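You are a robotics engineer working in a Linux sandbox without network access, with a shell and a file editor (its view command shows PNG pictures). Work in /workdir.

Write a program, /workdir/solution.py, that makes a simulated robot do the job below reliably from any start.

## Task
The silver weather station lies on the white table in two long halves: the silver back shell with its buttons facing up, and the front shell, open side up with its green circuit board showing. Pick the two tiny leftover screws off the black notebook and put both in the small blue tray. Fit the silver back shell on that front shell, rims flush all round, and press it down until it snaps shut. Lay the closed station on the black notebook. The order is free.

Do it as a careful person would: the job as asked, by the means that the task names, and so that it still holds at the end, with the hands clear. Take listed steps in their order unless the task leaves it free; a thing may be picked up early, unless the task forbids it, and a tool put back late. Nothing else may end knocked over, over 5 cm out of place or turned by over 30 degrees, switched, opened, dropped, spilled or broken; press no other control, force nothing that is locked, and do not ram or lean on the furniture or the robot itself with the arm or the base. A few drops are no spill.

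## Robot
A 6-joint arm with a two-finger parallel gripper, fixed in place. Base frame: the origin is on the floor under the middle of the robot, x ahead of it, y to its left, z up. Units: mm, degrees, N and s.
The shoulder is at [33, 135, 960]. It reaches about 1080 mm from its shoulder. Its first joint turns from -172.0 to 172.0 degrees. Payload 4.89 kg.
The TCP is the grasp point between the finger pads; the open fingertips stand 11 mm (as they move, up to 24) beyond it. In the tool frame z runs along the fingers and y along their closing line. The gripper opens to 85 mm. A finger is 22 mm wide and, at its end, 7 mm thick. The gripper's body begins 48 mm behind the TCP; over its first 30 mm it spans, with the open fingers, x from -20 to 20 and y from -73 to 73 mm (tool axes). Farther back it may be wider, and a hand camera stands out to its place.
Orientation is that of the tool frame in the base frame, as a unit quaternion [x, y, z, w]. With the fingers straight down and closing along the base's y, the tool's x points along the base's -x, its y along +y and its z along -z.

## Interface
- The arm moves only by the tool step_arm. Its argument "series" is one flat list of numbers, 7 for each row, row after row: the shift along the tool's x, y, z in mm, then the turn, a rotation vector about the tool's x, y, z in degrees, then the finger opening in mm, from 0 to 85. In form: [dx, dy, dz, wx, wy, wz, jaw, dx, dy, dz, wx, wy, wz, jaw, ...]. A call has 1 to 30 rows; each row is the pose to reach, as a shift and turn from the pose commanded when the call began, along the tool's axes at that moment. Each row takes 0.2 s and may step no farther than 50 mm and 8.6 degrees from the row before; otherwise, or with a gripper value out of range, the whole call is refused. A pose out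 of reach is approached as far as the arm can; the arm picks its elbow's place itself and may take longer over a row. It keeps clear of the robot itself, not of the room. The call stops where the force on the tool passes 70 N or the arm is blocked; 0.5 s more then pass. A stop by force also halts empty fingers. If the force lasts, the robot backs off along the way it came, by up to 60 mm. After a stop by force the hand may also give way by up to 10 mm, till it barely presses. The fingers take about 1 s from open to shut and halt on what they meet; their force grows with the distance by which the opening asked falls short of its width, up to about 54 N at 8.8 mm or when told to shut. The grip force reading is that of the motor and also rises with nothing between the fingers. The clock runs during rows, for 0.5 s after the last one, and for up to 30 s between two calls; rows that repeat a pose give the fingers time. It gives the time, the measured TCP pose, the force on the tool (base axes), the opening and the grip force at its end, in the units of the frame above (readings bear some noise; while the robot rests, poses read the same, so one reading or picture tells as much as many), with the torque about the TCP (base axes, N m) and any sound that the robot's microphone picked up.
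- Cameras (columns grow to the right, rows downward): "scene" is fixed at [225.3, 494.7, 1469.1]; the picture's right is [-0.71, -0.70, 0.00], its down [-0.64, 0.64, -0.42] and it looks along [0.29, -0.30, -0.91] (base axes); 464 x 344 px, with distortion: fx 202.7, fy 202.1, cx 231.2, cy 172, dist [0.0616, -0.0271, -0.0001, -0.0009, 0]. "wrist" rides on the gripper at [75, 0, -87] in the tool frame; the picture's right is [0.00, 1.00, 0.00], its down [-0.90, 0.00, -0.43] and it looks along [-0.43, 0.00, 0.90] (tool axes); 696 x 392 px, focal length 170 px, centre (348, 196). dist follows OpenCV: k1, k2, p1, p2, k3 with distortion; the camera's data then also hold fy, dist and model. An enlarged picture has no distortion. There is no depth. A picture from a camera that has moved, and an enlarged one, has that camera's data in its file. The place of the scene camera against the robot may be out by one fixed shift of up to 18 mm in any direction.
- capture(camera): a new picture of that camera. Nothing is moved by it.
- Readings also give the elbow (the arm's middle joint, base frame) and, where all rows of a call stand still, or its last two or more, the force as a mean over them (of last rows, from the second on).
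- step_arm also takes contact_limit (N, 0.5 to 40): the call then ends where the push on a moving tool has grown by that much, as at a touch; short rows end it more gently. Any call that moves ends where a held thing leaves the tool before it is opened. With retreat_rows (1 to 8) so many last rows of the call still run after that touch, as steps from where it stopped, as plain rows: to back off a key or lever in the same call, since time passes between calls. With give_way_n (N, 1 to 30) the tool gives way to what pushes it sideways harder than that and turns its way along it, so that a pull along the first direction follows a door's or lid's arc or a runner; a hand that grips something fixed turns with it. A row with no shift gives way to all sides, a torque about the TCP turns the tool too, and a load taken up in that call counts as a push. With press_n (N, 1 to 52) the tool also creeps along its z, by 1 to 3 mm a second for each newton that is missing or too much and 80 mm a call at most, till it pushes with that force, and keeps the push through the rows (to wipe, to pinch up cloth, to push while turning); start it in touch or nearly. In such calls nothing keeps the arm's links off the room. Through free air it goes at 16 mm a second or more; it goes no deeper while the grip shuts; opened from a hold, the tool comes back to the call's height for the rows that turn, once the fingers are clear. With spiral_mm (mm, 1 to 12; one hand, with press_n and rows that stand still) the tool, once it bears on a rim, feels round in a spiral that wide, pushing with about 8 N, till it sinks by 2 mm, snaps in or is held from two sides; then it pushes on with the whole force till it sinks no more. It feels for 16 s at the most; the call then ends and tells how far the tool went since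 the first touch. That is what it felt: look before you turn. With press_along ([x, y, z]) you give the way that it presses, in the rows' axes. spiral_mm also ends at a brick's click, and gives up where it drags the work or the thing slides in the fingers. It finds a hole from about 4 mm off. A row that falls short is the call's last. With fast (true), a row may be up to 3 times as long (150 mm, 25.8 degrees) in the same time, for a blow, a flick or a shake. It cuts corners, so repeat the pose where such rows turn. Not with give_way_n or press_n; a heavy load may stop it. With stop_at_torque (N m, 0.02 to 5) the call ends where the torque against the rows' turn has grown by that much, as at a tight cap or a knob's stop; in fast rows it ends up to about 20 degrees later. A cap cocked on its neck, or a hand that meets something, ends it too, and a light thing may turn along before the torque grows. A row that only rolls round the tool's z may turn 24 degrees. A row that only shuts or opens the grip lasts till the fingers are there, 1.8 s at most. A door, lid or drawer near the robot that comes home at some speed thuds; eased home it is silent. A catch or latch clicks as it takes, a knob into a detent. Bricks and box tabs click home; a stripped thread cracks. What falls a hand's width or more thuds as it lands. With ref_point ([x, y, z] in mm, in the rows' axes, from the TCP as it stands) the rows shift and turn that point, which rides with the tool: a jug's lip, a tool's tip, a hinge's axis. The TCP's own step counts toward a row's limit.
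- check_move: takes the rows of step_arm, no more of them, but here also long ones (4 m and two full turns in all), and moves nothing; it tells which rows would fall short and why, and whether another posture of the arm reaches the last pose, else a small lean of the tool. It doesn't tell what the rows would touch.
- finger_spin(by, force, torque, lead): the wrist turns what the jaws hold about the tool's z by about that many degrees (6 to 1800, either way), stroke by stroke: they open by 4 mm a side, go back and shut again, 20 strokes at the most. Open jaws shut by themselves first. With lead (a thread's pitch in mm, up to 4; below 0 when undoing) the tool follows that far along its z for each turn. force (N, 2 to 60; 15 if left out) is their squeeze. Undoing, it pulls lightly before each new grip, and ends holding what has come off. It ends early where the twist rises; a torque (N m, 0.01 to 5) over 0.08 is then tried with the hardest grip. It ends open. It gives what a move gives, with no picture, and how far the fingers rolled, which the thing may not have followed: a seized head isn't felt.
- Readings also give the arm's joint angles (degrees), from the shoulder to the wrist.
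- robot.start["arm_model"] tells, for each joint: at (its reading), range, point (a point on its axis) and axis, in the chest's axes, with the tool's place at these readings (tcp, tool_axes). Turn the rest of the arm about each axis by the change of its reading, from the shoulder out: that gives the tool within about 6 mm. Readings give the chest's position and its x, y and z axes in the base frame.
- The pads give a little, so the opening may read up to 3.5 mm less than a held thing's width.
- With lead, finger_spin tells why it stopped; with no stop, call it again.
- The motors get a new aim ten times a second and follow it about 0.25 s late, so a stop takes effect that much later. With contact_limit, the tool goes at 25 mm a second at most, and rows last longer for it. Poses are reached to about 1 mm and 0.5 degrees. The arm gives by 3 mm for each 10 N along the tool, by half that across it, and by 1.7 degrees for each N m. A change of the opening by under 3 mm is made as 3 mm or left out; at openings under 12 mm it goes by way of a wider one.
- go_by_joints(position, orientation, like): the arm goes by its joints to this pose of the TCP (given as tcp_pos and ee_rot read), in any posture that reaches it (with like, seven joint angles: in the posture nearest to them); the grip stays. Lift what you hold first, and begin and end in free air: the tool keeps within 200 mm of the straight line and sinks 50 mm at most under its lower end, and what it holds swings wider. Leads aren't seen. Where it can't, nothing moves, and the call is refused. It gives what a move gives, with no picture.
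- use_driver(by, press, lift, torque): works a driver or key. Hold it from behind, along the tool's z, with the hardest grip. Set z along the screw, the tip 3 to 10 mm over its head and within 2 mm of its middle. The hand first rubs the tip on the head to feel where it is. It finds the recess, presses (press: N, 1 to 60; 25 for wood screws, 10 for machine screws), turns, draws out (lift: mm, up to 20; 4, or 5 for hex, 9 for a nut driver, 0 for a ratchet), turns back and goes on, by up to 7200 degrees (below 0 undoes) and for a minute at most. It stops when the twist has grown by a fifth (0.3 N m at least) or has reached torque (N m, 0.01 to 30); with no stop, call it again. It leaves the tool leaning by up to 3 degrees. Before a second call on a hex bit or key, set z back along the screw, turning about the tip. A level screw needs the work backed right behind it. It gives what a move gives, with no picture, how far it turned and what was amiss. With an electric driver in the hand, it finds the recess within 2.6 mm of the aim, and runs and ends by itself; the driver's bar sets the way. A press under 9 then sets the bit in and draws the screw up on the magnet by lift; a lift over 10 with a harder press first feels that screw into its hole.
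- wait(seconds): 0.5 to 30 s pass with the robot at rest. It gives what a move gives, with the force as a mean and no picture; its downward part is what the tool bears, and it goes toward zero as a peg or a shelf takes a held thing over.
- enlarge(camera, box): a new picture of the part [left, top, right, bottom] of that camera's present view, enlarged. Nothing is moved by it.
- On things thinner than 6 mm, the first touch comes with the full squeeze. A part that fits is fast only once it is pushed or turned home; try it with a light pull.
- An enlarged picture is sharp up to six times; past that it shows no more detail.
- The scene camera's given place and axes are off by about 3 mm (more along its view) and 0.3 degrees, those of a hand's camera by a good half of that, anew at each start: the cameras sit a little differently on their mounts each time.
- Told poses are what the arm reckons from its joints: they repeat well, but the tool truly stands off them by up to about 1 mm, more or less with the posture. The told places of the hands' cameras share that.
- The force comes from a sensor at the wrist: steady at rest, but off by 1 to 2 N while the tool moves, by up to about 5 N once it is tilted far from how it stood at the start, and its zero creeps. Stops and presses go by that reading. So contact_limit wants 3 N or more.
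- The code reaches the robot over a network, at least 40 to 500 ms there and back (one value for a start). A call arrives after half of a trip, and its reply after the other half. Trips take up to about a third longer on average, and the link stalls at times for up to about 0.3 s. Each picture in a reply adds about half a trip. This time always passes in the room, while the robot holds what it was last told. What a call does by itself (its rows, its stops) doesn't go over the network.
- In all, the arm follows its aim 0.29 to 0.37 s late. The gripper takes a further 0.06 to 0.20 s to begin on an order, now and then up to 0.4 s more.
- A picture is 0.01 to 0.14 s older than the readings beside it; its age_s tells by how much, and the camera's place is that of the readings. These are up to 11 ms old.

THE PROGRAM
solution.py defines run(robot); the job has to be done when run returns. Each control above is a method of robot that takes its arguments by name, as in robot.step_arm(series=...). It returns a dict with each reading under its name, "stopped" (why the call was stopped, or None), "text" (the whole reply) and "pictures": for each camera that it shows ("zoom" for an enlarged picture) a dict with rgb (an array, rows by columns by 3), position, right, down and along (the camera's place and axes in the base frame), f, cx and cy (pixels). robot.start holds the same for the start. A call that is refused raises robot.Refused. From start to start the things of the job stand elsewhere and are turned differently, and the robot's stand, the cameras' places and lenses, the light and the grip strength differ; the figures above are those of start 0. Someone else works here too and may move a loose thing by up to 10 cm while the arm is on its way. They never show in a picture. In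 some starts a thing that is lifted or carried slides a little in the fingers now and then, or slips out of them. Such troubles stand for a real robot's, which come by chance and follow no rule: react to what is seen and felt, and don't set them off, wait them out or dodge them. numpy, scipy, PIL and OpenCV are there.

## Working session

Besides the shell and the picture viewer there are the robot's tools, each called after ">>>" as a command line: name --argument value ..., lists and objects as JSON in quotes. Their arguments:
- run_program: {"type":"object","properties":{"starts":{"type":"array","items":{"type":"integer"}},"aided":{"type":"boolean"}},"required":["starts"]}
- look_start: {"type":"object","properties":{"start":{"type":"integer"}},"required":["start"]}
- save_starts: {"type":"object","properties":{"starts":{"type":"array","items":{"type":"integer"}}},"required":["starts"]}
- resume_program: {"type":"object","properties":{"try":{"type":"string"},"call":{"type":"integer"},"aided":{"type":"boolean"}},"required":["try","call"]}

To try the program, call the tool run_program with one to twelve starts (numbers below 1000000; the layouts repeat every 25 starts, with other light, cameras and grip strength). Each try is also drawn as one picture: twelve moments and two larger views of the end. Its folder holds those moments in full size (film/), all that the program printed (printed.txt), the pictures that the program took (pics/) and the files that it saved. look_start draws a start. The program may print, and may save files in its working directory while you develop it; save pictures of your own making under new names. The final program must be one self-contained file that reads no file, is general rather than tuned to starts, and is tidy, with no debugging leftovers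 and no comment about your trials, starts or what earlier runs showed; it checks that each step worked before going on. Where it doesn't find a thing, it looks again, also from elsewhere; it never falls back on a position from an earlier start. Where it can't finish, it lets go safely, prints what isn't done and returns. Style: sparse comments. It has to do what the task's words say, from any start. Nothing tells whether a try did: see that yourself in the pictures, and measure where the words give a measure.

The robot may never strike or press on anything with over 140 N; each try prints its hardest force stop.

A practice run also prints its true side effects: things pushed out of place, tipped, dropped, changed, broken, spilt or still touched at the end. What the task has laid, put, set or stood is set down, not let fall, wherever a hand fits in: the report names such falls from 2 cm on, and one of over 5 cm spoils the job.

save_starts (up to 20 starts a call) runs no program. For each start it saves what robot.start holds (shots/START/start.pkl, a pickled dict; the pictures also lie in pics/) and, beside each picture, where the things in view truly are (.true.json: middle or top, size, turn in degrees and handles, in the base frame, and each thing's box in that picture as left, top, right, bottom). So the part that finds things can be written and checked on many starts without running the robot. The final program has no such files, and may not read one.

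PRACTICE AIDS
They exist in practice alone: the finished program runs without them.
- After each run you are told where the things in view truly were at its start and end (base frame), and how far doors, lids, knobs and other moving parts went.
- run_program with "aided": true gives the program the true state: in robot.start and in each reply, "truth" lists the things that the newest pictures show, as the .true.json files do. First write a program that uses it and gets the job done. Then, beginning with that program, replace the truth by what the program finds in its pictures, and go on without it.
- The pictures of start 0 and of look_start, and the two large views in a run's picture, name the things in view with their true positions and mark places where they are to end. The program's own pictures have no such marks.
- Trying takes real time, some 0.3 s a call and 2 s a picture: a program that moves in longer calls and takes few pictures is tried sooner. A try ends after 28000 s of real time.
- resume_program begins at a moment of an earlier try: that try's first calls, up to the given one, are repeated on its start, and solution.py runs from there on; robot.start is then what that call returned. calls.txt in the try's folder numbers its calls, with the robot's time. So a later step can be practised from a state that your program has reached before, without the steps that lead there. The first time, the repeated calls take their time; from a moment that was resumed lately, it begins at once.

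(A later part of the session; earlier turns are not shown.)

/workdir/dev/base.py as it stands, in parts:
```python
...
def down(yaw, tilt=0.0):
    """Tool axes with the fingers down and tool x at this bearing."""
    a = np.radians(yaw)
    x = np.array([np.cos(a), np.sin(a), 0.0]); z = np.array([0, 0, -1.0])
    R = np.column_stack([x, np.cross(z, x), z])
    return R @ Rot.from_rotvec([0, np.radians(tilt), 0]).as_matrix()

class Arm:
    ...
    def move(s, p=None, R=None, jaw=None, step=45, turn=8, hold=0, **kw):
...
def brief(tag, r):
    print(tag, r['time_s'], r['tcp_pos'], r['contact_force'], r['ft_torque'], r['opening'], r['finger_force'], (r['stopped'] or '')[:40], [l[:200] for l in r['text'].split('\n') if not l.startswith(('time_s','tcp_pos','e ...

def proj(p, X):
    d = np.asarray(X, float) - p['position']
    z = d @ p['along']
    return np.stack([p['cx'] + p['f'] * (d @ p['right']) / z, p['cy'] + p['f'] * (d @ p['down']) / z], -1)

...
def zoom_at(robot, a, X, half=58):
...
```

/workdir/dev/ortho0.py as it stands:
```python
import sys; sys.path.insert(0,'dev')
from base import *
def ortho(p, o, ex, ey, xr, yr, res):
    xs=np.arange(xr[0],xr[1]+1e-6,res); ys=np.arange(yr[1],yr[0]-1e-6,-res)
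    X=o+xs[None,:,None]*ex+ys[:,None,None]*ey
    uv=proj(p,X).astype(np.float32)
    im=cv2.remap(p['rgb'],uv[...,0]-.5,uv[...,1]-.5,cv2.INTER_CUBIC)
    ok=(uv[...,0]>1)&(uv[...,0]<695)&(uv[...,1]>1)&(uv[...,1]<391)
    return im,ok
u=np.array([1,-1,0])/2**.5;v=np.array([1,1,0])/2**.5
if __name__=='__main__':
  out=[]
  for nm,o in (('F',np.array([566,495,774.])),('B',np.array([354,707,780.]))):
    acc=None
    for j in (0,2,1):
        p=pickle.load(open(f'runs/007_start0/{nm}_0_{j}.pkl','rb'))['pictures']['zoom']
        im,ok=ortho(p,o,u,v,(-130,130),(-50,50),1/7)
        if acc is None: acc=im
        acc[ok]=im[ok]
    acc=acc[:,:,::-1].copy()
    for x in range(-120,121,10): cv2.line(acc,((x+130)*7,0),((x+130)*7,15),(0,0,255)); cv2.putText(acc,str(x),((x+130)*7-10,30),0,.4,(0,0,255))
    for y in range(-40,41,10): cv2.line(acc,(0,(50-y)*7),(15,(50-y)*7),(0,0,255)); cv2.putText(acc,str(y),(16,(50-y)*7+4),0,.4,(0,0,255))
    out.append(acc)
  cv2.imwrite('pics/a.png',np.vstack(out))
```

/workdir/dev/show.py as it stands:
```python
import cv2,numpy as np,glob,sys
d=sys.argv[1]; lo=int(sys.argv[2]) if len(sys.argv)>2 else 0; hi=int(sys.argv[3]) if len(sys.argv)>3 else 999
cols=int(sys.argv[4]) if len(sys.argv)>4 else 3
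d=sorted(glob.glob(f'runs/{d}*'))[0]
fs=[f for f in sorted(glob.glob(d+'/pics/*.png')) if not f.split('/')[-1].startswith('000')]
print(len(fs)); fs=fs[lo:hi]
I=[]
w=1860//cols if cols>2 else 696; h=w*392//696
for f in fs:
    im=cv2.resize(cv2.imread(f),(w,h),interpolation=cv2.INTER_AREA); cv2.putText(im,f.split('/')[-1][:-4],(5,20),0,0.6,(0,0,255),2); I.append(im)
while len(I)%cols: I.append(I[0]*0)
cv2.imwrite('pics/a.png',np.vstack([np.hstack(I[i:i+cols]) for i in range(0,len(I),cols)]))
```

View /workdir/pics/a.png

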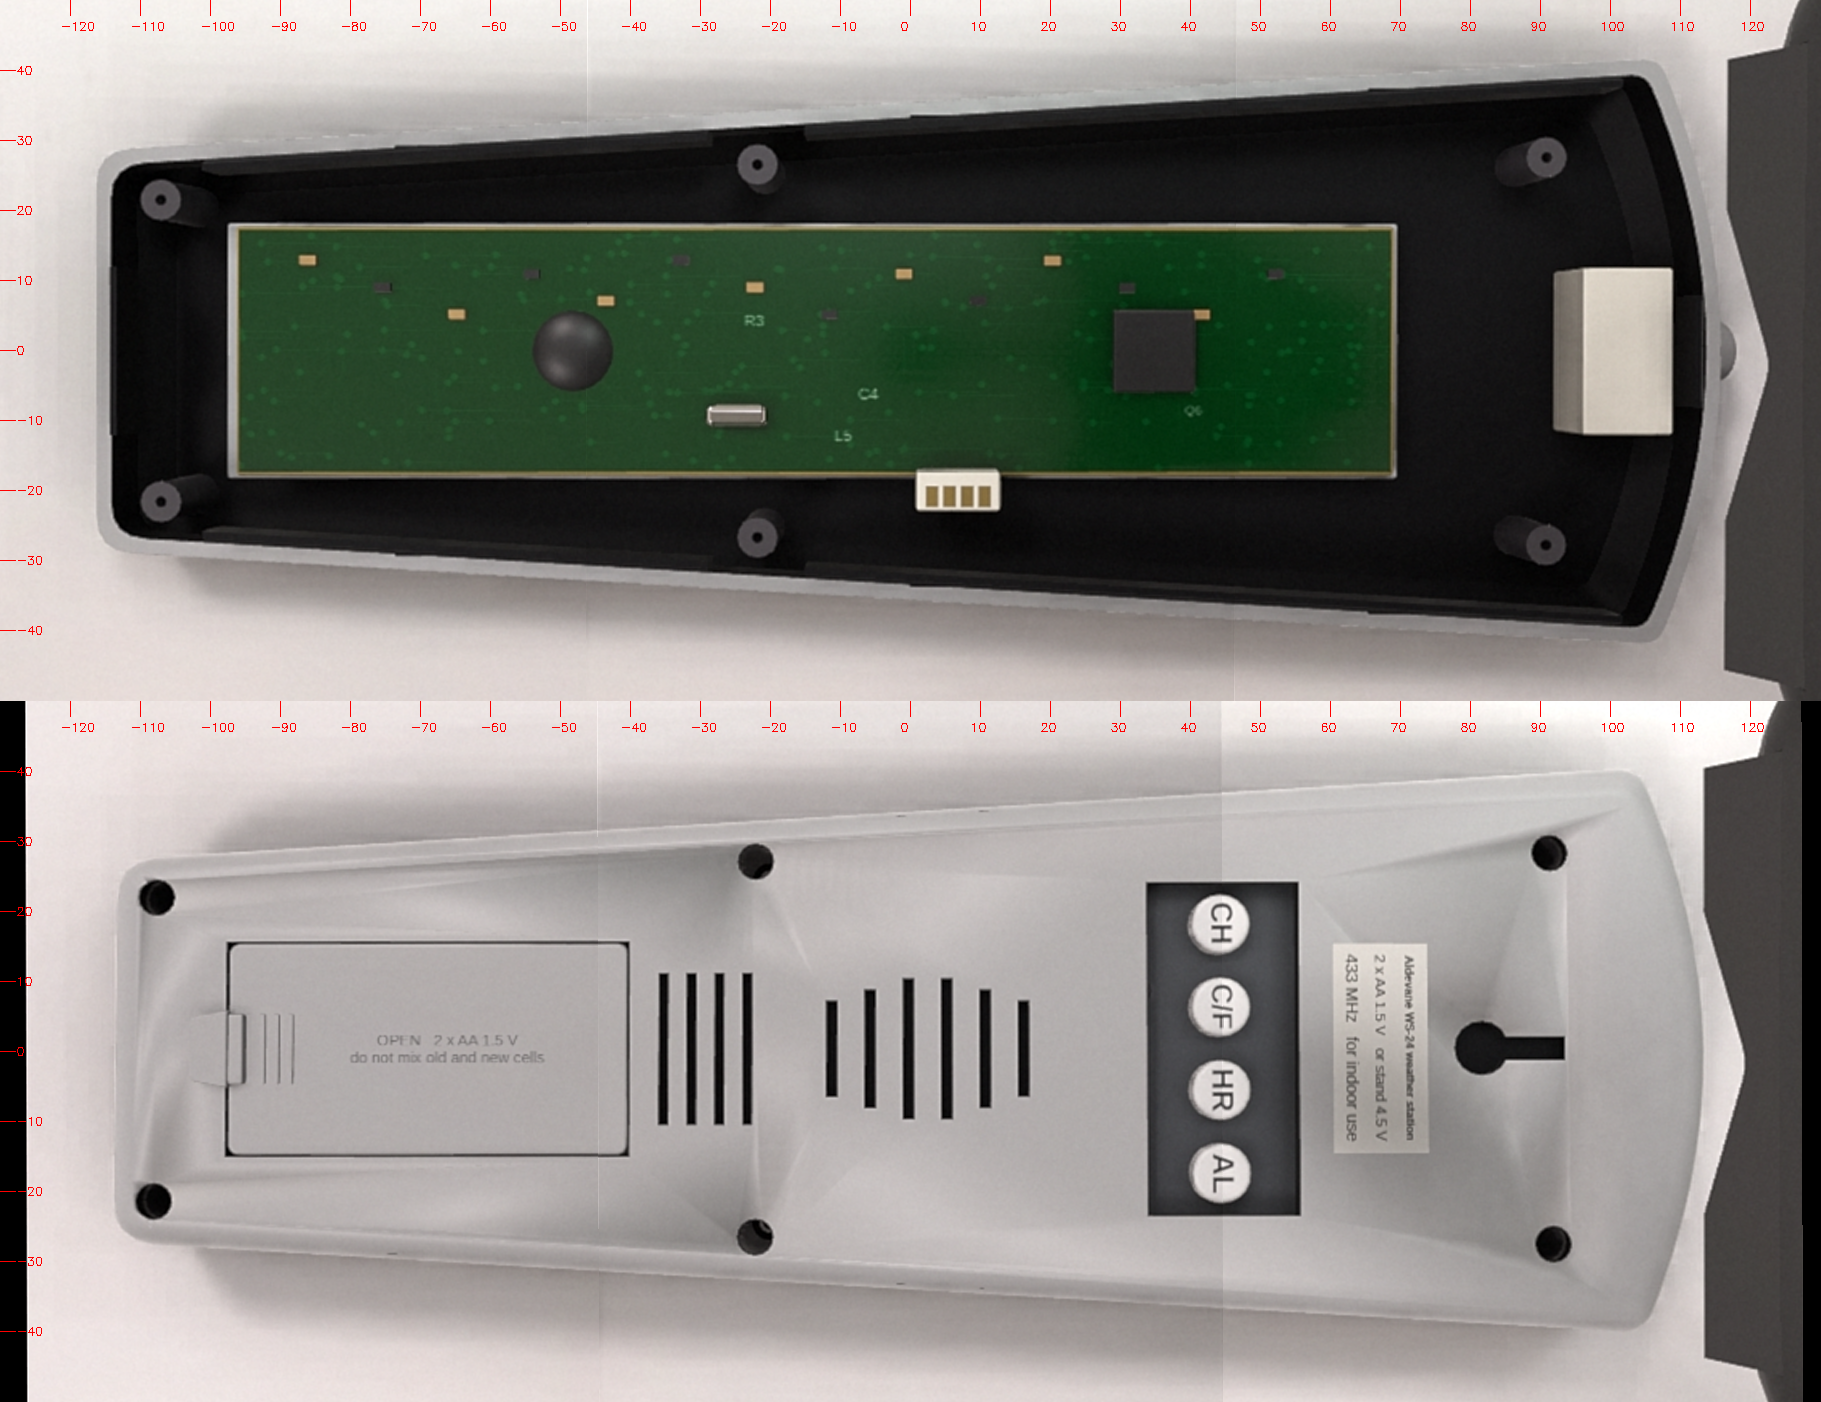

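```bash
cd /workdir && cat > dev/ba.py <<'E'
import sys; sys.path.insert(0,'dev')
from ortho0 import *
import glob
from scipy.optimize import least_squares
res=0.1
def tmpl(kind):
    def grid(a,b):
        return np.meshgrid(np.arange(-a,a+1e-6,res),np.arange(b,-b-1e-6,-res))
    if kind=='post':
        x,y=grid(3.5,3.5); r=np.hypot(x,y); t=((r<2.85)&(r>0.75))*1.
    elif kind=='hole':
        x,y=grid(3.6,3.6); t=(np.hypot(x,y)>2.55)*1.
    elif kind=='slits':
        x,y=grid(8,13); t=np.ones_like(x)
        for c in(-6,-2,2,6): t[(abs(x-c)<.7)&(abs(y)<10.8)]=0
    elif kind=='grill':
        x,y=grid(16,12); t=np.ones_like(x)
        for c,h in((-13.75,6.9),(-8.25,8.5),(-2.75,10),(2.75,10),(8.25,8.5),(13.75,6.9)): t[(abs(x-c)<.8)&(abs(y)<h)]=0
    elif kind=='key':
        x,y=grid(5,5); t=((np.hypot(x,y)>3.8)&~((x>0)&(abs(y)<1.6)))*1.
    elif kind=='cap':
        x,y=grid(2.2,1.8); t=((abs(x)<1.2)&(abs(y)<.75))*1.
    return cv2.GaussianBlur(t.astype(np.float32),(0,0),1.5)
def meas(p,X,kind,s=3):
    t=tmpl(kind); a=(t.shape[1]-1)/2*res+s; b=(t.shape[0]-1)/2*res+s
    im,ok=ortho(p,X,u,v,(-a,a),(-b,b),res)
    if not ok.all(): return None
    g=im.astype(np.float32).mean(2)
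    c=cv2.matchTemplate(g,t,cv2.TM_CCOEFF_NORMED); j,i=np.unravel_index(c.argmax(),c.shape)
    if min(i,j)==0 or i==c.shape[1]-1 or j==c.shape[0]-1: return None
    dx=(c[j,i+1]-c[j,i-1])/2/(2*c[j,i]-c[j,i+1]-c[j,i-1]); dy=(c[j+1,i]-c[j-1,i])/2/(2*c[j,i]-c[j+1,i]-c[j-1,i])
    Y=X+((i+dx)*res-s)*u+(s-(j+dy)*res)*v
    return proj(p,Y),c.max()
feats=[]
for x,y in((-107,21.5),(-22,26.5),(91,27.7)):
    for s in(1,-1):
        feats.append(('F','post',x,s*y,774)); feats.append(('B','hole',x,s*y,780))
feats+=[('B','slits',-29.3,0,780),('B','grill',2.5,0,780),('B','key',81.5,0,780)]
feats+=[('F','cap',x,y,772) for x,y in((-86,13),(-64.8,5.2),(-43.5,7.1),(-22.2,9),(-1,11),(20.3,13))]
O={'F':np.array([566,495,0.]),'B':np.array([354,707,0.])}
X0=np.array([O[n]+x*u+y*v+[0,0,z] for n,k,x,y,z in feats])
pics=[(f.split('/')[-1],pickle.load(open(f,'rb'))['pictures']['zoom']) for f in sorted(glob.glob('runs/007_start0/*.pkl'))]
def cal(p,c):
    M=np.column_stack([p['right'],p['down'],p['along']]); q=dict(p)
    q['position']=p['position']+M@c[:3]; M=M@Rot.from_rotvec(np.radians(c[3:6])).as_matrix()
    q['right'],q['down'],q['along']=M.T; q['f']=p['f']*(1+c[6]); return q
c=np.zeros(7); X=X0.copy()
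for it in range(3):
    obs=[]
    for k,(n,p) in enumerate(pics):
        for i,f in enumerate(feats):
            if f[0]!=n[0]: continue
            m=meas(cal(p,c),X[i],f[1],3 if it==0 else 1.2)
            if m and m[1]>0.8: obs.append((k,i,m[0],m[1]))
    def rf(w):
        c=w[:7];X=w[7:].reshape(-1,3); cs=[cal(p,c) for n,p in pics]
        return np.concatenate([(proj(cs[k],X[i])-uv) for k,i,uv,s in obs])
    s=least_squares(rf,np.r_[c,X.ravel()],loss='soft_l1',f_scale=.5); c=s.x[:7];X=s.x[7:].reshape(-1,3)
    print(len(obs),c.round(4),np.sqrt((s.fun**2).mean()),np.median(abs(s.fun)))
for i,f in enumerate(feats):
    d=X[i]-O[f[0]]; print(f[:2],np.round([d@u,d@v,d[2]],2),sum(o[1]==i for o in obs), np.round(np.mean([o[3] for o in obs if o[1]==i]),2))
r=s.fun.reshape(-1,2)
for k,(n,p) in enumerate(pics):
    m=[j for j,o in enumerate(obs) if o[0]==k]
    if m: print(n,len(m),r[m].mean(0).round(2),r[m].std(0).round(2))
E
python3 dev/ba.py
```

```text
148 [ 0.4809 -0.2188  0.8024 -0.0966 -0.0675  0.1003 -0.0031] 0.4622729075172177 0.252337056291303
169 [ 0.3402 -0.2092  0.986  -0.0953 -0.021   0.0982 -0.0038] 0.46972288864401934 0.26792921820401716
169 [ 0.3409 -0.2098  0.9808 -0.0954 -0.0213  0.0985 -0.0038] 0.4697470042546131 0.2674082550466039
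('F', 'post') [-107.93   22.34  771.82] 6 0.97
('B', 'hole') [-108.24   22.65  778.72] 6 0.98
('F', 'post') [-108.    -21.14  771.77] 8 0.97
('B', 'hole') [-108.32  -20.8   779.76] 7 0.98
('F', 'post') [-21.91  27.28 771.83] 10 0.97
('B', 'hole') [-22.19  27.68 779.12] 10 0.95
('F', 'post') [-22.06 -26.48 771.68] 8 0.96
('B', 'hole') [-22.28 -26.03 780.07] 10 0.96
('F', 'post') [ 92.    28.14 771.74] 5 0.96
('B', 'hole') [ 91.75  28.69 778.97] 5 0.98
('F', 'post') [ 91.94 -27.85 771.63] 8 0.95
('B', 'hole') [ 91.62 -27.25 780.18] 8 0.97
('B', 'slits') [-29.45   0.84 779.53] 9 0.97
('B', 'grill') [  2.41   0.82 779.61] 10 0.98
('B', 'key') [8.167e+01 7.400e-01 7.796e+02] 6 0.97
('F', 'cap') [-88.87  13.96 767.63] 6 0.98
('F', 'cap') [-66.83   5.91 767.7 ] 8 0.97
('F', 'cap') [-44.85   7.87 767.67] 11 0.98
('F', 'cap') [-22.8    9.8  767.71] 10 0.98
('F', 'cap') [ -0.78  11.77 767.73] 10 0.96
('F', 'cap') [ 21.18  13.72 767.54] 8 0.98
B_0_0.pkl 2 [ 0.43 -1.2 ] [0.01 0.38]
B_0_1.pkl 4 [ 0.46 -0.59] [0.13 0.08]
B_0_2.pkl 3 [ 0.34 -0.21] [0.11 0.03]
B_1_0.pkl 2 [-0.56  0.21] [0.42 0.38]
B_1_1.pkl 4 [-0.05 -0.13] [0.05 0.07]
B_1_2.pkl 1 [-0.11 -0.33] [0. 0.]
B_2_0.pkl 2 [-0.63  0.67] [0.   0.18]
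B_2_1.pkl 4 [-0.6   1.46] [0.04 0.11]
B_2_2.pkl 3 [-0.75  0.72] [0.18 0.21]
B_3_0.pkl 5 [-0.7  -0.03] [0.11 0.12]
B_3_1.pkl 2 [-0.55  0.13] [0.03 0.02]
B_4_0.pkl 5 [-0.78 -0.95] [0.33 0.3 ]
B_4_1.pkl 6 [-0.4  -0.94] [0.33 0.1 ]
B_5_0.pkl 5 [-0.09  0.36] [0.04 0.3 ]
B_5_1.pkl 4 [-0.18  0.65] [0.01 0.11]
B_5_2.pkl 3 [-0.17  0.13] [0.01 0.16]
B_6_0.pkl 2 [-0.29  0.71] [0.06 0.42]
B_6_1.pkl 4 [-0.22  0.31] [0.06 0.05]
B_6_2.pkl 3 [-0.01 -0.01] [0.12 0.07]
B_7_0.pkl 1 [-0.43  0.6 ] [0. 0.]
B_7_1.pkl 3 [0.08 0.3 ] [0.06 0.03]
B_7_2.pkl 3 [ 0.   -0.08] [0.08 0.07]
F_0_0.pkl 5 [0.75 0.2 ] [0.08 0.1 ]
F_0_1.pkl 5 [0.72 0.14] [0.06 0.04]
F_0_2.pkl 2 [ 0.65 -0.15] [0.06 0.11]
F_1_0.pkl 5 [-0.34 -0.4 ] [0.13 0.05]
F_1_1.pkl 4 [-0.23 -0.29] [0.11 0.1 ]
F_1_2.pkl 1 [-0.41  0.  ] [0. 0.]
F_2_0.pkl 5 [0.11 0.4 ] [0.1  0.29]
F_2_1.pkl 6 [0.13 0.64] [0.1  0.19]
F_2_2.pkl 3 [-0.03  0.23] [0.03 0.11]
F_3_0.pkl 6 [ 0.09 -0.31] [0.11 0.11]
F_3_1.pkl 2 [ 0.26 -0.21] [0.17 0.03]
F_4_0.pkl 7 [ 0.54 -0.08] [0.15 0.16]
F_4_1.pkl 5 [0.72 0.02] [0.1  0.14]
F_5_0.pkl 8 [-0.21 -0.17] [0.07 0.08]
F_5_1.pkl 7 [-0.23 -0.07] [0.09 0.07]
F_5_2.pkl 2 [-0.23 -0.36] [0.01 0.18]
F_6_0.pkl 5 [ 0.06 -0.19] [0.1  0.13]
F_6_1.pkl 6 [ 0.11 -0.06] [0.09 0.07]
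F_6_2.pkl 2 [0.22 0.4 ] [0.14 0.12]
F_7_0.pkl 5 [0.35 0.52] [0.07 0.13]
F_7_1.pkl 5 [ 0.4  -0.16] [0.1  0.13]
F_7_2.pkl 2 [ 0.41 -0.53] [0.09 0.1 ]
```

```bash
cd /workdir && cat > dev/pose.py <<'E'

from scipy.optimize import least_squares
RES = 0.125
def pattern(kind):
    a, b = {'post': (3.5, 3.5), 'hole': (3.5, 3.5), 'slits': (8, 13), 'grill': (16, 12), 'key': (5, 5), 'chip': (2.25, 1.75)}[kind]
    x, y = np.meshgrid(np.arange(-a, a + 1e-6, RES), np.arange(-b, b + 1e-6, RES))
    r = np.hypot(x, y)
    def bars(spec, w):
        return ~np.any([(abs(x - c) < w) & (abs(y) < h) for c, h in spec], 0)
    t = {'post': lambda: (r < 2.85) & (r > 0.75), 'hole': lambda: r > 2.55,
         'slits': lambda: bars([(c, 10.8) for c in (-6, -2, 2, 6)], 0.7),
         'grill': lambda: bars([(s * c, h) for s in (1, -1) for c, h in ((13.75, 6.9), (8.25, 8.5), (2.75, 10))], 0.8),
         'key': lambda: (r > 3.8) & ~((x > 0) & (abs(y) < 1.6)),
         'chip': lambda: (abs(x) < 1.2) & (abs(y) < 0.75)}[kind]()
    return cv2.GaussianBlur(t.astype(np.float32), (0, 0), 1.2), a, b
PAT = {k: pattern(k) for k in ('post', 'hole', 'slits', 'grill', 'key', 'chip')}
SIX = [(x, s * y, 0) for x, y in ((-108, 21.74), (-22, 26.87), (92, 28)) for s in (1, -1)]
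FRONT = [('post', p) for p in SIX] + [('chip', (x, y, -4.1)) for x, y in ((-88.85, 13.4), (-66.8, 5.4), (-44.83, 7.4), (-22.8, 9.4), (-0.8, 11.4), (21.2, 13.4))]
BACK = [('hole', p) for p in SIX] + [('slits', (-29.2, 0, 0)), ('grill', (2.66, 0, 0)), ('key', (81.95, 0, 0))]

def rectify(pic, R, t, xs, ys):
    X = t + xs[None, :, None] * R[:, 0] + ys[:, None, None] * R[:, 1]
    uv = (proj(pic, X) - 0.5).astype(np.float32)
    h, w = pic['rgb'].shape[:2]
    ok = (uv[..., 0] > 0) & (uv[..., 0] < w - 1) & (uv[..., 1] > 0) & (uv[..., 1] < h - 1)
    return cv2.remap(pic['rgb'], uv[..., 0], uv[..., 1], cv2.INTER_CUBIC), ok

def find_mark(pic, R, X, kind, s):
    t, a, b = PAT[kind]
    im, ok = rectify(pic, R, X, np.arange(-a - s, a + s + 1e-6, RES), np.arange(-b - s, b + s + 1e-6, RES))
    if not ok.all(): return None
    c = cv2.matchTemplate(im.astype(np.float32).mean(2), t, cv2.TM_CCOEFF_NORMED)
    j, i = np.unravel_index(c.argmax(), c.shape)
    if c[j, i] < 0.8 or not (0 < i < c.shape[1] - 1 and 0 < j < c.shape[0] - 1): return None
    dx = (c[j, i + 1] - c[j, i - 1]) / 2 / (2 * c[j, i] - c[j, i + 1] - c[j, i - 1])
    dy = (c[j + 1, i] - c[j - 1, i]) / 2 / (2 * c[j, i] - c[j + 1, i] - c[j - 1, i])
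    return proj(pic, X + R @ [(i + dx) * RES - s, (j + dy) * RES - s, 0])

def fit(pics, model, R, t, s0=4):
    for s in (s0, 1):
        obs = [(p, np.array(m, float), find_mark(p, R, t + R @ m, k, s)) for p in pics for k, m in model]
        obs = [o for o in obs if o[2] is not None]
        def pose(w): return R @ Rot.from_rotvec(w[:3] / 100).as_matrix(), t + w[3:]
        def rf(w):
            Q, c = pose(w)
            return np.concatenate([proj(p, c + Q @ m) - uv for p, m, uv in obs] + [w * 0.003])
        o = least_squares(rf, np.zeros(6), loss='soft_l1', f_scale=0.5)
        R, t = pose(o.x)
    print('   fit', len(obs), 'rms %.2f' % np.sqrt((o.fun[:-6] ** 2).mean()), t.round(2), Rot.from_matrix(R).as_euler('ZYX', degrees=True).round(2))
    return R, t
def Rz(a): return Rot.from_euler('z', a, degrees=True).as_matrix()
def tool(r): return Rot.from_quat(r['ee_rot']).as_matrix(), np.array(r['tcp_pos'], float)
def pic_tool(p):
    M = np.column_stack([p['right'], p['down'], p['along']])
    C = np.column_stack([[0, 1, 0], [-0.9022, 0, -0.4313], [-0.4313, 0, 0.9022]])
    R = M @ C.T
    return R, p['position'] - R @ [75, 0, -87]
E
cat > dev/ex5.py <<'E'

def run(robot):
    a = Arm(robot)
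    T = {t['name']: t for t in robot.start['truth']}
    F = np.array(T['silver weather station']['centre']); B = F + [-212, 212, 0]
    u = np.array([1, -1, 0]) / 2 ** .5; v = np.array([1, 1, 0]) / 2 ** .5
    def look(model, R, t, xs, half=100, s0=4):
        return [zoom_at(robot, a, t + R @ [x, 0, 0], half)['pictures']['zoom'] for x in xs]
    G = -8
    a.move([F[0], F[1], 950], down(135))
    a.move(np.r_[F[:2], 830] + G * u, hold=5)
    RF, tF = Rz(-45), np.r_[F[:2], 772]
    RF, tF = fit(look(FRONT, RF, tF, (-95, -20, 80)), FRONT, RF, tF)
    a.move(np.r_[B[:2], 840] + G * u, hold=5)
    RB, tB = Rz(-45), np.r_[B[:2], 779.5]
    RB, tB = fit(look(BACK, RB, tB, (-95, -20, 80)), BACK, RB, tB)
    brief('down', a.move(np.r_[tB[:2], 779.5] + G * u, step=10, hold=3, contact_limit=6))
    brief('grip', a.move(jaw=64, hold=6))
    brief('lift', a.move(a.p + [0, 0, 50], step=8, hold=4))
    robot.capture(camera='wrist')
    tB = tB + [0, 0, 50]
    ps = look(BACK, RB, tB, (-95, -15), 120)
    RB, tB = fit(ps, BACK, RB, tB)
    Rt, pt = pic_tool(ps[0])
    Rh, th = Rt.T @ RB, Rt.T @ (tB - pt)
    print('in hand', th, Rot.from_matrix(Rh).as_euler('ZYX', degrees=True))
    Rg = RF @ Rh.T
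    pg = tF + [0, 0, 19] - Rg @ th
    a.move(pg + [0, 0, 40] - 100 * v, Rg, hold=4)
    robot.capture(camera='wrist')
    fit(look(FRONT, RF, tF, (-95, -10), 100), FRONT, RF, tF)
    a.move(pg + [0, 0, 40], Rg)
    def servo(p, R):
        for k in range(5):
            r = a.last; Rm, pm = tool(r)
            e = p - pm; w = Rot.from_matrix(R @ Rm.T).as_rotvec()
            print('   servo', e.round(2), np.degrees(w).round(2))
            if np.linalg.norm(e[:2]) < 0.2 and np.degrees(np.linalg.norm(w)) < 0.1: break
            a.move(a.p + e, Rot.from_rotvec(w).as_matrix() @ a.R, hold=4)
    a.move(pg + [0, 0, 8], Rg, step=10, hold=4)
    servo(pg + [0, 0, 8], Rg)
    print('goal', pg)
    brief('touch', a.move(a.p - [0, 0, 12], step=0.7, contact_limit=4))
    ps = look(BACK, RF, tF + [0, 0, 19], (-95, -15), 120); fit(ps, BACK, RF, tF + [0, 0, 21])
    for k in range(9):
        brief('push', a.move(a.p - [0, 0, 1.5], hold=3))
        if a.last['contact_force'][2] > 40: break
    ps = look(BACK, RF, tF + [0, 0, 19], (-95, -15), 120); fit(ps, BACK, RF, tF + [0, 0, 20])
    brief('ease', a.move(a.p + [0, 0, 0.3 * a.last['contact_force'][2]], hold=3))
    brief('open', a.move(jaw=85, hold=4))
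    a.move(a.p + [0, 0, 50], hold=4)
    ps = look(BACK, RF, tF + [0, 0, 19], (-95, -20, 80)); fit(ps, BACK, RF, tF + [0, 0, 19])
    R = down(225, -25)
    a.move(np.r_[F[:2], 900] - 190 * v - R @ [75, 0, -87], R, hold=3)
    for x in (-70, 70): zoom_at(robot, a, tF + x * u, 80)
E
cat dev/base.py dev/pose.py dev/ex5.py > solution.py
```

```text
(no output)
```

>>> run_program --starts '[0]' --aided true

```text
start 0: the program ran to its end; ended at 61 s after 49 calls; force stops 0; side effects: none; picture: runs/008_start0/film.png
truly, at the start (base frame, mm): screw tray middle [720.0, 652.0, 770.0], turned -144.0 degrees; silver weather station middle [566.0, 495.0, 767.0], turned -45.0 degrees; notebook middle [750.0, 283.0, 766.0], turned 45.0 degrees
truly, at the end (base frame, mm): screw tray middle [720.0, 652.0, 770.0], turned -144.0 degrees; silver weather station middle [566.0, 495.0, 767.0], turned -45.0 degrees; notebook middle [750.0, 283.0, 766.0], turned 45.0 degrees; silver station alarm button middle [586.0, 451.0, 790.0], slid to -0.0 (shut 0.0, open 1.0); silver station back shell middle [567.0, 495.0, 783.0], turned -45.0 degrees; silver station hour button middle [594.0, 459.0, 790.0], slid to -0.0 (shut 0.0, open 1.0); silver station unit button middle [603.0, 468.0, 790.0], slid to -0.0 (shut 0.0, open 1.0); silver station battery cover middle [516.0, 546.0, 792.0], turned -45.0 degrees; silver station channel button middle [611.0, 476.0, 790.0], slid to -0.0 (shut 0.0, open 1.0); stand cord middle [865.0, 501.0, 765.0]
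truly, parts that move: silver station hour button slides from 0 (shut) to 1 (open) mm: -0 at the start, -0 to -0 on the way, -0 at the end; silver station unit button slides from 0 (shut) to 1 (open) mm: -0 at the start, -0 to -0 on the way, -0 at the end; silver station alarm button slides from 0 (shut) to 1 (open) mm: -0 at the start, -0 to -0 on the way, -0 at the end; silver station channel button slides from 0 (shut) to 1 (open) mm: -0 at the start, -0 to -0 on the way, -0 at the end; silver station talk button slides from 0 (shut) to 1 (open) mm: -0 at the start, -0 to -0 on the way, -0 at the end
   fit 13 rms 0.15 [565.73 495.06 772.03] [-45.     0.06   0.1 ]
   fit 9 rms 0.11 [354.09 707.82 779.45] [-44.94   0.07  -0.98]
down 12.0 [348.2, 713.1, 779.5] [0.4, 0.1, 0.3] [-0.02, 0.07, 0.02] 85.3 0.0  []
grip 14.7 [348.3, 713.1, 779.9] [0.5, 0.0, 0.5] [0.0, 0.08, 0.02] 72.4 41.1  []
lift 17.5 [347.9, 712.8, 829.2] [0.0, 0.3, -2.3] [-0.03, 0.02, -0.01] 72.4 41.0  []
   fit 6 rms 0.13 [353.88 707.45 828.99] [-4.495e+01  3.000e-02 -9.800e-01]
in hand [-7.26657759 -0.40651192 -0.03560148] [-1.79979161e+02 -7.44482357e-02  1.78760854e+02]
   fit 8 rms 0.13 [566.   495.14 772.14] [-44.99   0.11   0.25]
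   servo [-0.22 -0.02  0.3 ] [ 0.1   0.01 -0.05]
   servo [-0.22 -0.12 -0.3 ] [ 0.1   0.01 -0.05]
   servo [ 0.38  0.58 -0.2 ] [ 0.1   0.01 -0.05]
   servo [-0.22 -0.02  0.2 ] [ 0.1   0.01 -0.05]
   servo [-0.02 -0.52 -0.4 ] [-0.29 -0.32 -0.06]
goal [560.87996595 500.48265037 790.99987584]
touch 36.4 [560.1, 500.1, 792.5] [0.3, 0.1, -0.2] [-0.06, 0.05, 0.01] 72.4 41.6 stopped in row 12: the force on the tool []
   fit 6 rms 0.14 [565.84 494.65 792.27] [-45.45   0.09   0.6 ]
push 38.2 [560.1, 500.0, 792.5] [-0.1, 0.4, 2.2] [-0.12, -0.02, 0.01] 72.4 40.9  []
push 39.7 [560.2, 500.1, 792.3] [-0.1, -1.1, 6.4] [-0.16, 0.15, 0.01] 72.4 41.1  []
push 41.2 [560.4, 500.2, 792.2] [-0.4, -0.2, 7.6] [-0.18, 0.24, 0.02] 72.4 40.8  []
push 42.7 [560.5, 500.3, 792.2] [-0.8, -0.4, 9.4] [-0.22, 0.22, 0.07] 72.4 41.1  []
push 44.2 [560.5, 500.5, 792.1] [-3.0, -2.2, 15.2] [-0.3, 0.13, 0.1] 72.4 41.5  []
push 45.6 [560.6, 500.6, 792.0] [-3.1, -1.9, 16.4] [-0.34, 0.16, 0.13] 72.4 41.6  []
push 47.1 [560.6, 501.2, 791.8] [-4.8, -2.3, 20.1] [-0.35, 0.02, 0.1] 72.4 40.9  []
push 48.6 [560.6, 501.3, 791.6] [-5.3, -3.3, 22.7] [-0.32, 0.01, 0.01] 72.4 41.8  []
push 50.1 [560.5, 500.9, 790.9] [-5.7, -3.5, 23.5] [-0.32, 0.0, -0.03] 72.4 41.6  []
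   fit 6 rms 0.14 [566.56 495.33 791.89] [-45.07   0.13   0.11]
ease 51.9 [560.8, 500.8, 791.0] [-3.7, -2.0, 11.8] [-0.2, -0.09, 0.0] 72.4 41.7  []
open 54.8 [560.7, 500.8, 791.2] [-0.3, -0.1, 0.3] [0.02, -0.03, -0.01] 85.3 0.0  []
   fit 9 rms 0.12 [566.86 495.36 791.86] [-45.06   0.07   0.16]
```

```bash
cd /workdir && cat runs/008_start0/calls.txt | tr '\n' ';'; python3 dev/show.py 008 6 30
```

```text
1 2.0 s step_arm;2 4.3 s step_arm;3 4.4 s enlarge;4 4.5 s enlarge;5 4.7 s enlarge;6 7.8 s step_arm;7 7.9 s enlarge;8 8.0 s enlarge;9 8.2 s enlarge;10 12.0 s step_arm;11 14.7 s step_arm;12 17.5 s step_arm;13 17.6 s capture;14 17.7 s enlarge;15 17.9 s enlarge;16 21.0 s step_arm;17 21.1 s capture;18 21.2 s enlarge;19 21.3 s enlarge;20 22.7 s step_arm;21 25.0 s step_arm;22 26.6 s step_arm;23 28.4 s step_arm;24 30.1 s step_arm;25 31.8 s step_arm;26 33.4 s step_arm;27 36.4 s step_arm;28 36.5 s enlarge;29 36.6 s enlarge;30 38.2 s step_arm;31 39.7 s step_arm;32 41.2 s step_arm;33 42.7 s step_arm;34 44.2 s step_arm;35 45.6 s step_arm;36 47.1 s step_arm;37 48.6 s step_arm;38 50.1 s step_arm;39 50.2 s enlarge;40 50.3 s enlarge;41 51.9 s step_arm;42 54.8 s step_arm;43 56.7 s step_arm;44 56.8 s enlarge;45 56.9 s enlarge;46 57.0 s enlarge;47 60.8 s step_arm;48 60.9 s enlarge;49 61.0 s enlarge;21
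```

View /workdir/pics/a.png

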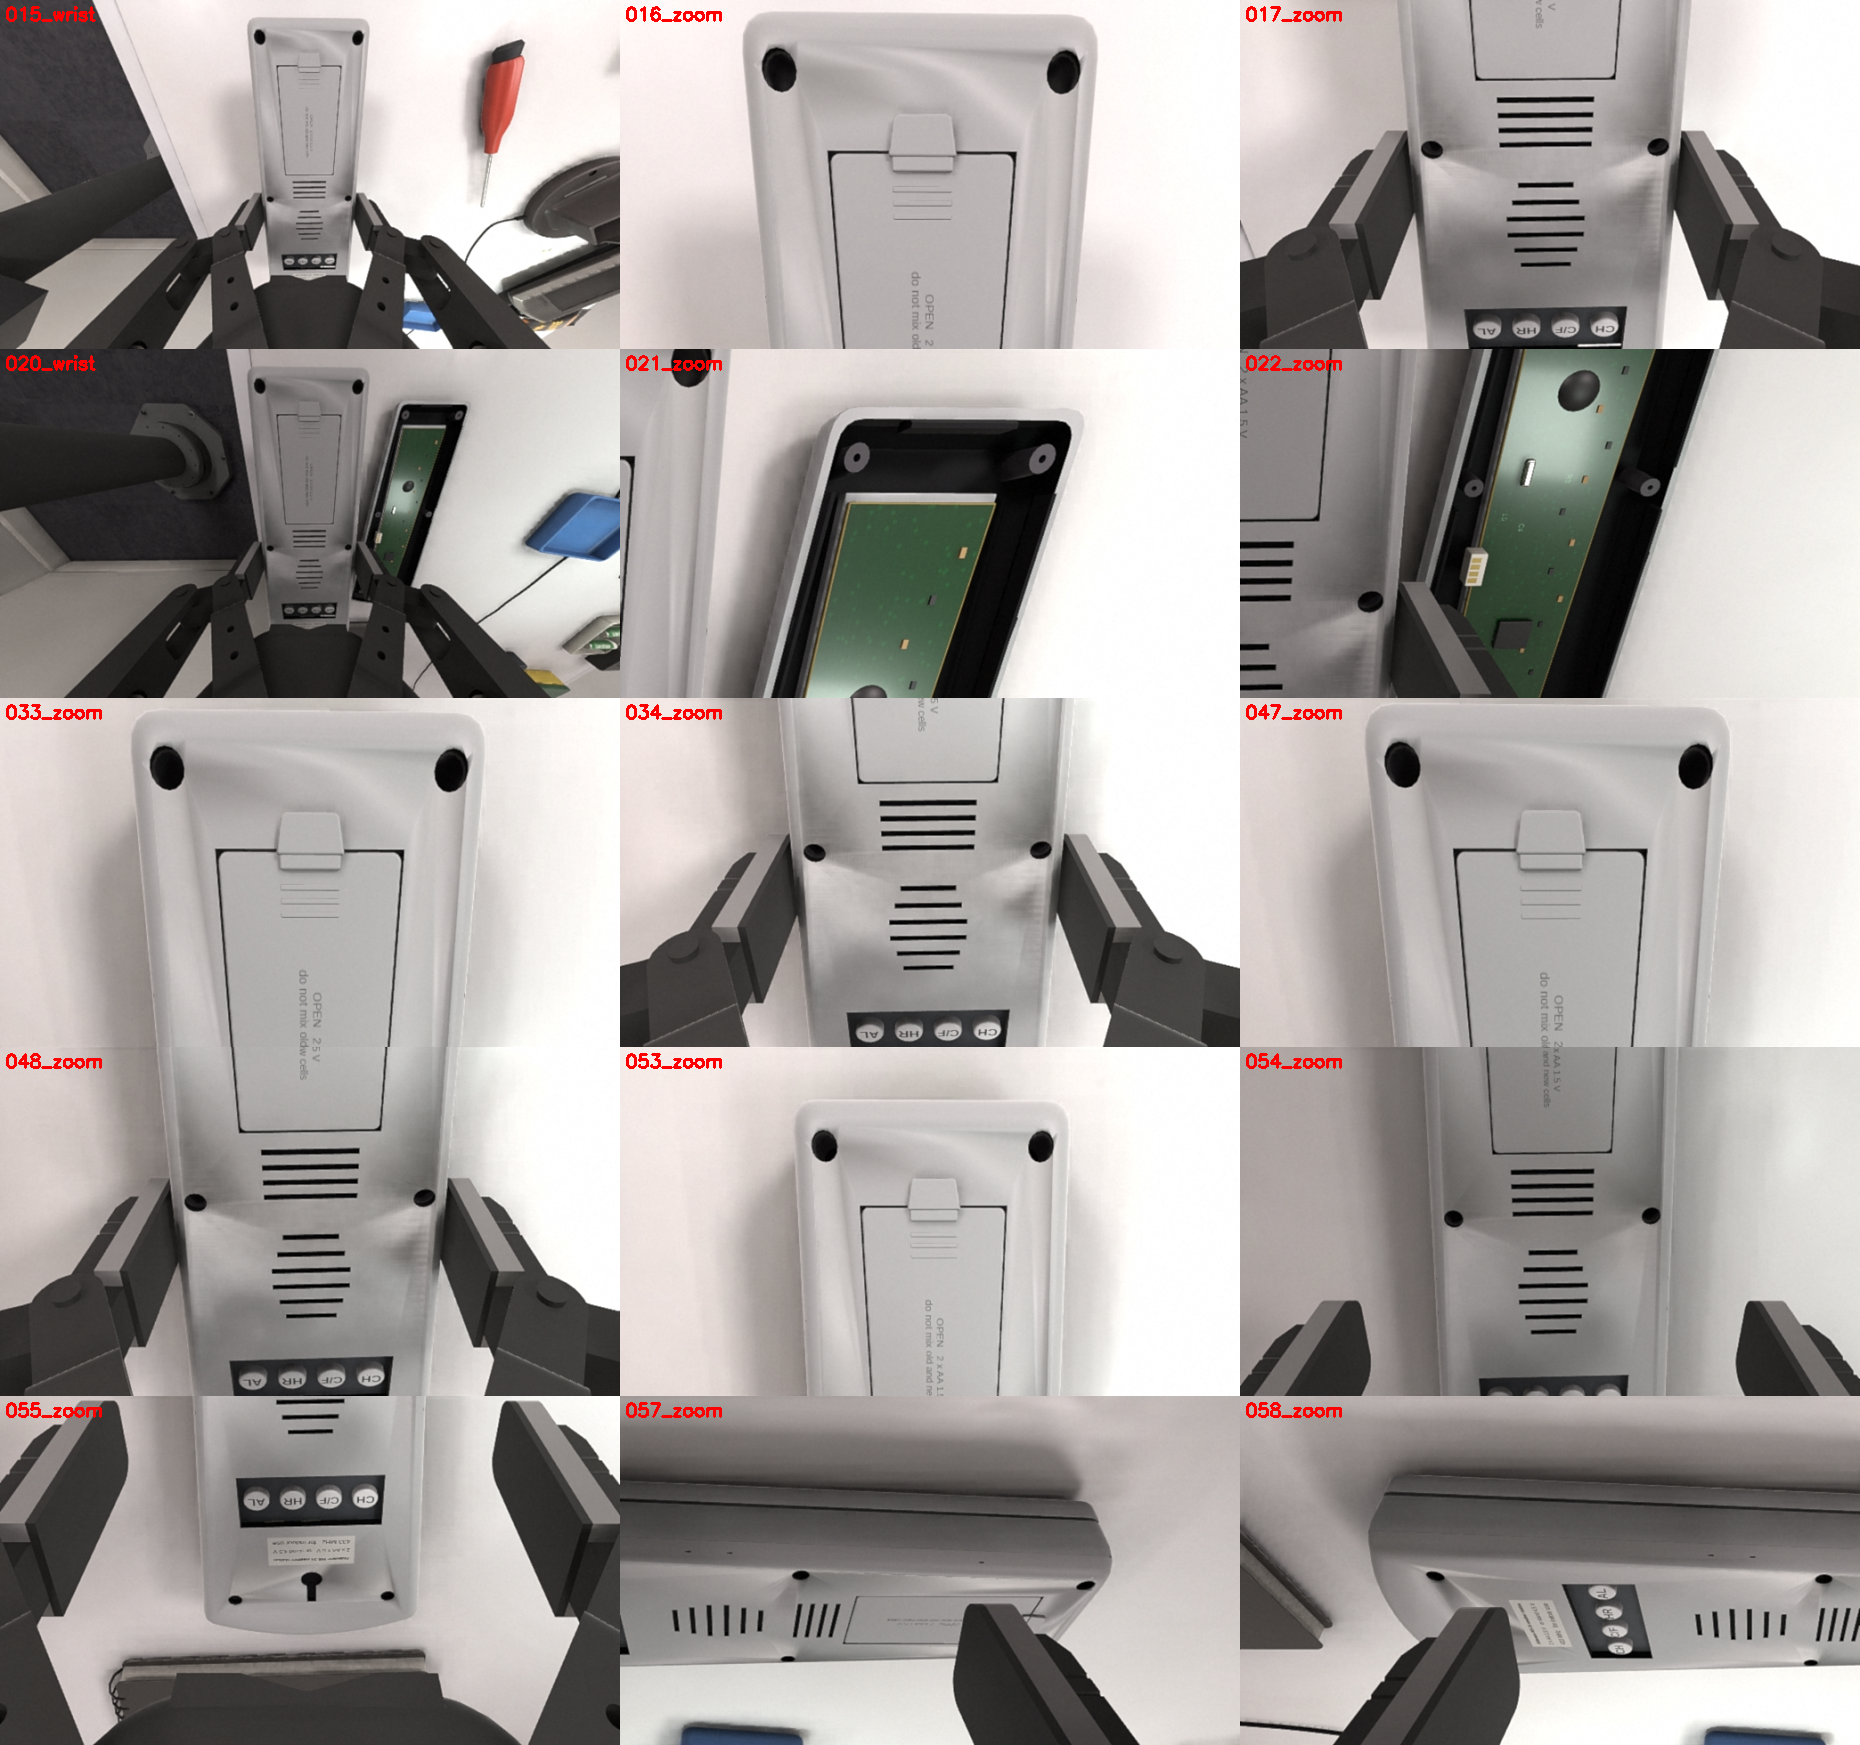

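```bash
cd /workdir && cat > dev/ex6.py <<'E'

def run(robot):
    a = Arm(robot)
    r = robot.wait(seconds=0.5); a.last = r
    a.p = np.array(r['tcp_pos']); a.R = Rot.from_quat(r['ee_rot']).as_matrix()
    u = np.array([1, -1, 0]) / 2 ** .5; v = np.array([1, 1, 0]) / 2 ** .5
    def look(model, R, t, xs, half=100, s0=4):
        return [zoom_at(robot, a, t + R @ [x, 0, 0], half)['pictures']['zoom'] for x in xs]
    RF, tF = Rz(-45), np.array([566.5, 495.2, 772])
    home = a.p.copy()
    for x in (0, -45, 70):
        P = tF + x * u
        a.move(np.r_[P[:2], 840], down(135), 0, hold=3)
        a.move(np.r_[P[:2], 822], down(135), 0, hold=1)
        brief('touch', a.move(a.p - [0, 0, 12], step=1, contact_limit=4))
        for n in (15, 25, 32, 38, 45, 52):
            r = robot.step_arm(series=[0, 0, 0, 0, 0, 0, 0] * 8, press_n=n)
            brief('press %d' % n, r)
        a.p = np.array(r['tcp_pos'])
        brief('up', a.move(a.p + [0, 0, 35], hold=1))
        a.move(home, down(135), 85, hold=4)
        ps = look(BACK, RF, tF + [0, 0, 19], (-95, -20, 80)); fit(ps, BACK, RF, tF + [0, 0, 19])
    R = down(225, -25)
    a.move(np.r_[tF[:2], 900] - 190 * v - R @ [75, 0, -87], R, hold=3)
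    for x in (-70, 70): zoom_at(robot, a, tF + x * u, 80)
E
cat dev/base.py dev/pose.py dev/ex6.py > solution.py
```

```text
(no output)
```

>>> resume_program --try "runs/008_start0" --call 46 --aided true

```text
start 0: the program ran to its end; ended at 126 s after 46 calls; force stops 0; side effects: none; picture: runs/009_start0/film.png
truly, at the start (base frame, mm): screw tray middle [720.0, 652.0, 770.0], turned -144.0 degrees; silver weather station middle [566.0, 495.0, 767.0], turned -45.0 degrees; notebook middle [750.0, 283.0, 766.0], turned 45.0 degrees
truly, at the end (base frame, mm): screw tray middle [720.0, 652.0, 770.0], turned -144.0 degrees; case screw middle [701.0, 283.0, 774.0], turned -45.0 degrees; silver weather station middle [566.0, 492.0, 767.0], turned -45.0 degrees; notebook middle [750.0, 283.0, 766.0], turned 45.0 degrees; silver station alarm button middle [585.0, 448.0, 789.0], slid to -0.0 (shut 0.0, open 1.0); silver station back shell middle [566.0, 492.0, 782.0], turned -45.0 degrees; silver station hour button middle [593.0, 456.0, 789.0], slid to -0.0 (shut 0.0, open 1.0); silver station unit button middle [602.0, 465.0, 789.0], slid to -0.0 (shut 0.0, open 1.0); silver station battery cover middle [515.0, 542.0, 791.0], turned -45.0 degrees; silver station channel button middle [610.0, 473.0, 789.0], slid to -0.0 (shut 0.0, open 1.0); stand cord middle [865.0, 501.0, 765.0]
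truly, parts that move: silver station hour button slides from 0 (shut) to 1 (open) mm: -0 at the start, -0 to -0 on the way, -0 at the end; silver station unit button slides from 0 (shut) to 1 (open) mm: -0 at the start, -0 to -0 on the way, -0 at the end; silver station alarm button slides from 0 (shut) to 1 (open) mm: -0 at the start, -0 to -0 on the way, -0 at the end; silver station channel button slides from 0 (shut) to 1 (open) mm: -0 at the start, -0 to -0 on the way, -0 at the end
touch 63.3 [567.4, 495.7, 815.7] [0.1, -0.9, 0.4] [0.14, 0.03, 0.0] 0.0 43.2 stopped in row 10: the force on the tool []
press 15 65.6 [567.3, 495.7, 815.4] [-1.3, -0.7, 14.3] [0.01, -0.02, -0.01] 0.0 43.6  []
press 25 67.9 [567.5, 495.8, 815.3] [-5.3, -4.6, 24.8] [0.01, 0.09, -0.01] 0.0 44.0  []
press 32 70.2 [567.2, 495.5, 814.5] [-7.8, -3.2, 33.4] [-0.11, -0.02, 0.04] 0.0 43.9  ['heard: snap']
press 38 72.4 [567.3, 495.6, 814.4] [-8.5, -5.9, 37.9] [-0.15, 0.1, -0.01] 0.0 43.9  []
press 45 74.7 [567.4, 495.7, 814.4] [-10.1, -7.1, 44.1] [-0.16, 0.13, -0.01] 0.0 44.0  []
press 52 77.0 [567.5, 495.7, 814.4] [-9.6, -5.9, 52.2] [-0.19, 0.15, 0.0] 0.0 44.0  []
up 78.1 [566.9, 495.0, 823.6] [0.4, -0.1, -0.8] [0.02, 0.05, -0.03] 0.0 43.4  []
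   fit 9 rms 0.12 [564.7  494.63 790.81] [-45.01   0.08   0.14]
touch 84.0 [534.8, 527.0, 814.6] [-0.6, -0.1, 4.0] [-0.07, 0.02, -0.03] 0.0 43.9 stopped in row 3: the force on the tool  []
press 15 86.3 [534.8, 526.9, 814.5] [-1.5, -0.4, 15.4] [-0.09, -0.05, 0.0] 0.0 43.9  []
press 25 88.6 [534.8, 526.9, 814.5] [-3.4, -2.1, 25.9] [-0.16, 0.02, -0.02] 0.0 44.1  []
press 32 90.8 [534.9, 527.0, 814.4] [-4.8, -2.8, 32.1] [-0.25, 0.02, -0.04] 0.0 44.3  []
press 38 93.1 [535.0, 527.1, 814.4] [-6.4, -3.9, 38.0] [-0.28, 0.01, -0.05] 0.0 43.8  []
press 45 95.4 [535.1, 527.2, 814.4] [-8.2, -5.1, 44.4] [-0.33, 0.0, -0.07] 0.0 43.8  []
press 52 97.7 [535.2, 527.3, 814.3] [-9.2, -6.1, 51.0] [-0.36, 0.08, -0.08] 0.0 43.8  []
up 98.8 [534.2, 526.0, 824.5] [0.1, 0.1, -0.7] [-0.01, 0.03, 0.01] 0.0 43.2  []
   fit 7 rms 0.14 [565.97 491.09 790.92] [-45.1    0.08   0.08]
touch 104.9 [615.7, 445.7, 814.7] [0.1, 1.0, 4.0] [-0.06, -0.09, 0.0] 0.0 43.4 stopped in row 3: the force on the tool  []
press 15 107.2 [615.7, 445.7, 814.6] [-1.3, 0.3, 13.8] [-0.01, -0.02, 0.0] 0.0 43.7  []
press 25 109.4 [615.7, 445.7, 814.6] [-4.0, -0.9, 24.5] [-0.08, 0.01, 0.01] 0.0 43.4  []
press 32 111.7 [615.8, 445.7, 814.5] [-5.5, -1.9, 32.3] [-0.12, 0.11, 0.02] 0.0 43.9  []
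press 38 114.0 [616.0, 445.8, 814.5] [-6.4, -2.6, 36.5] [-0.12, 0.16, 0.03] 0.0 43.6  []
press 45 116.3 [616.1, 445.9, 814.5] [-8.3, -3.5, 44.6] [-0.14, 0.17, 0.04] 0.0 43.8  []
press 52 118.6 [616.0, 445.9, 814.3] [-7.9, -2.6, 50.5] [-0.11, 0.17, 0.06] 0.0 44.1  []
up 119.6 [614.8, 444.7, 825.0] [0.4, 0.1, -0.4] [-0.01, 0.06, -0.03] 0.0 40.9  []
   fit 9 rms 0.15 [565.87 492.08 790.82] [-44.91   0.08   0.12]
```

```bash
cd /workdir && ls runs/009_start0/pics | tail -4; python3 -c "
import cv2,numpy as np,glob
a=sorted(glob.glob('runs/008_start0/pics/*.png'))[-2:];b=sorted(glob.glob('runs/009_start0/pics/*.png'))[-2:]
cv2.imwrite('pics/a.png',np.vstack([np.hstack([cv2.imread(f) for f in x[::-1]]) for x in (a,b)]))
"
cat > dev/lamp.py <<'E'
import pickle,cv2,numpy as np
I=[]
for s in (2,8,4,5,9,16):
    d=pickle.load(open(f'shots/{s}/start.pkl','rb'))
    I.append(cv2.resize(d['pictures']['scene']['rgb'][:,:,::-1],None,fx=1.33,fy=1.33,interpolation=cv2.INTER_CUBIC))
cv2.imwrite('pics/b.png',np.vstack([np.hstack(I[:3]),np.hstack(I[3:])]))
E
python3 dev/lamp.py
```

```text
111_zoom.json
111_zoom.png
112_zoom.json
112_zoom.png
```

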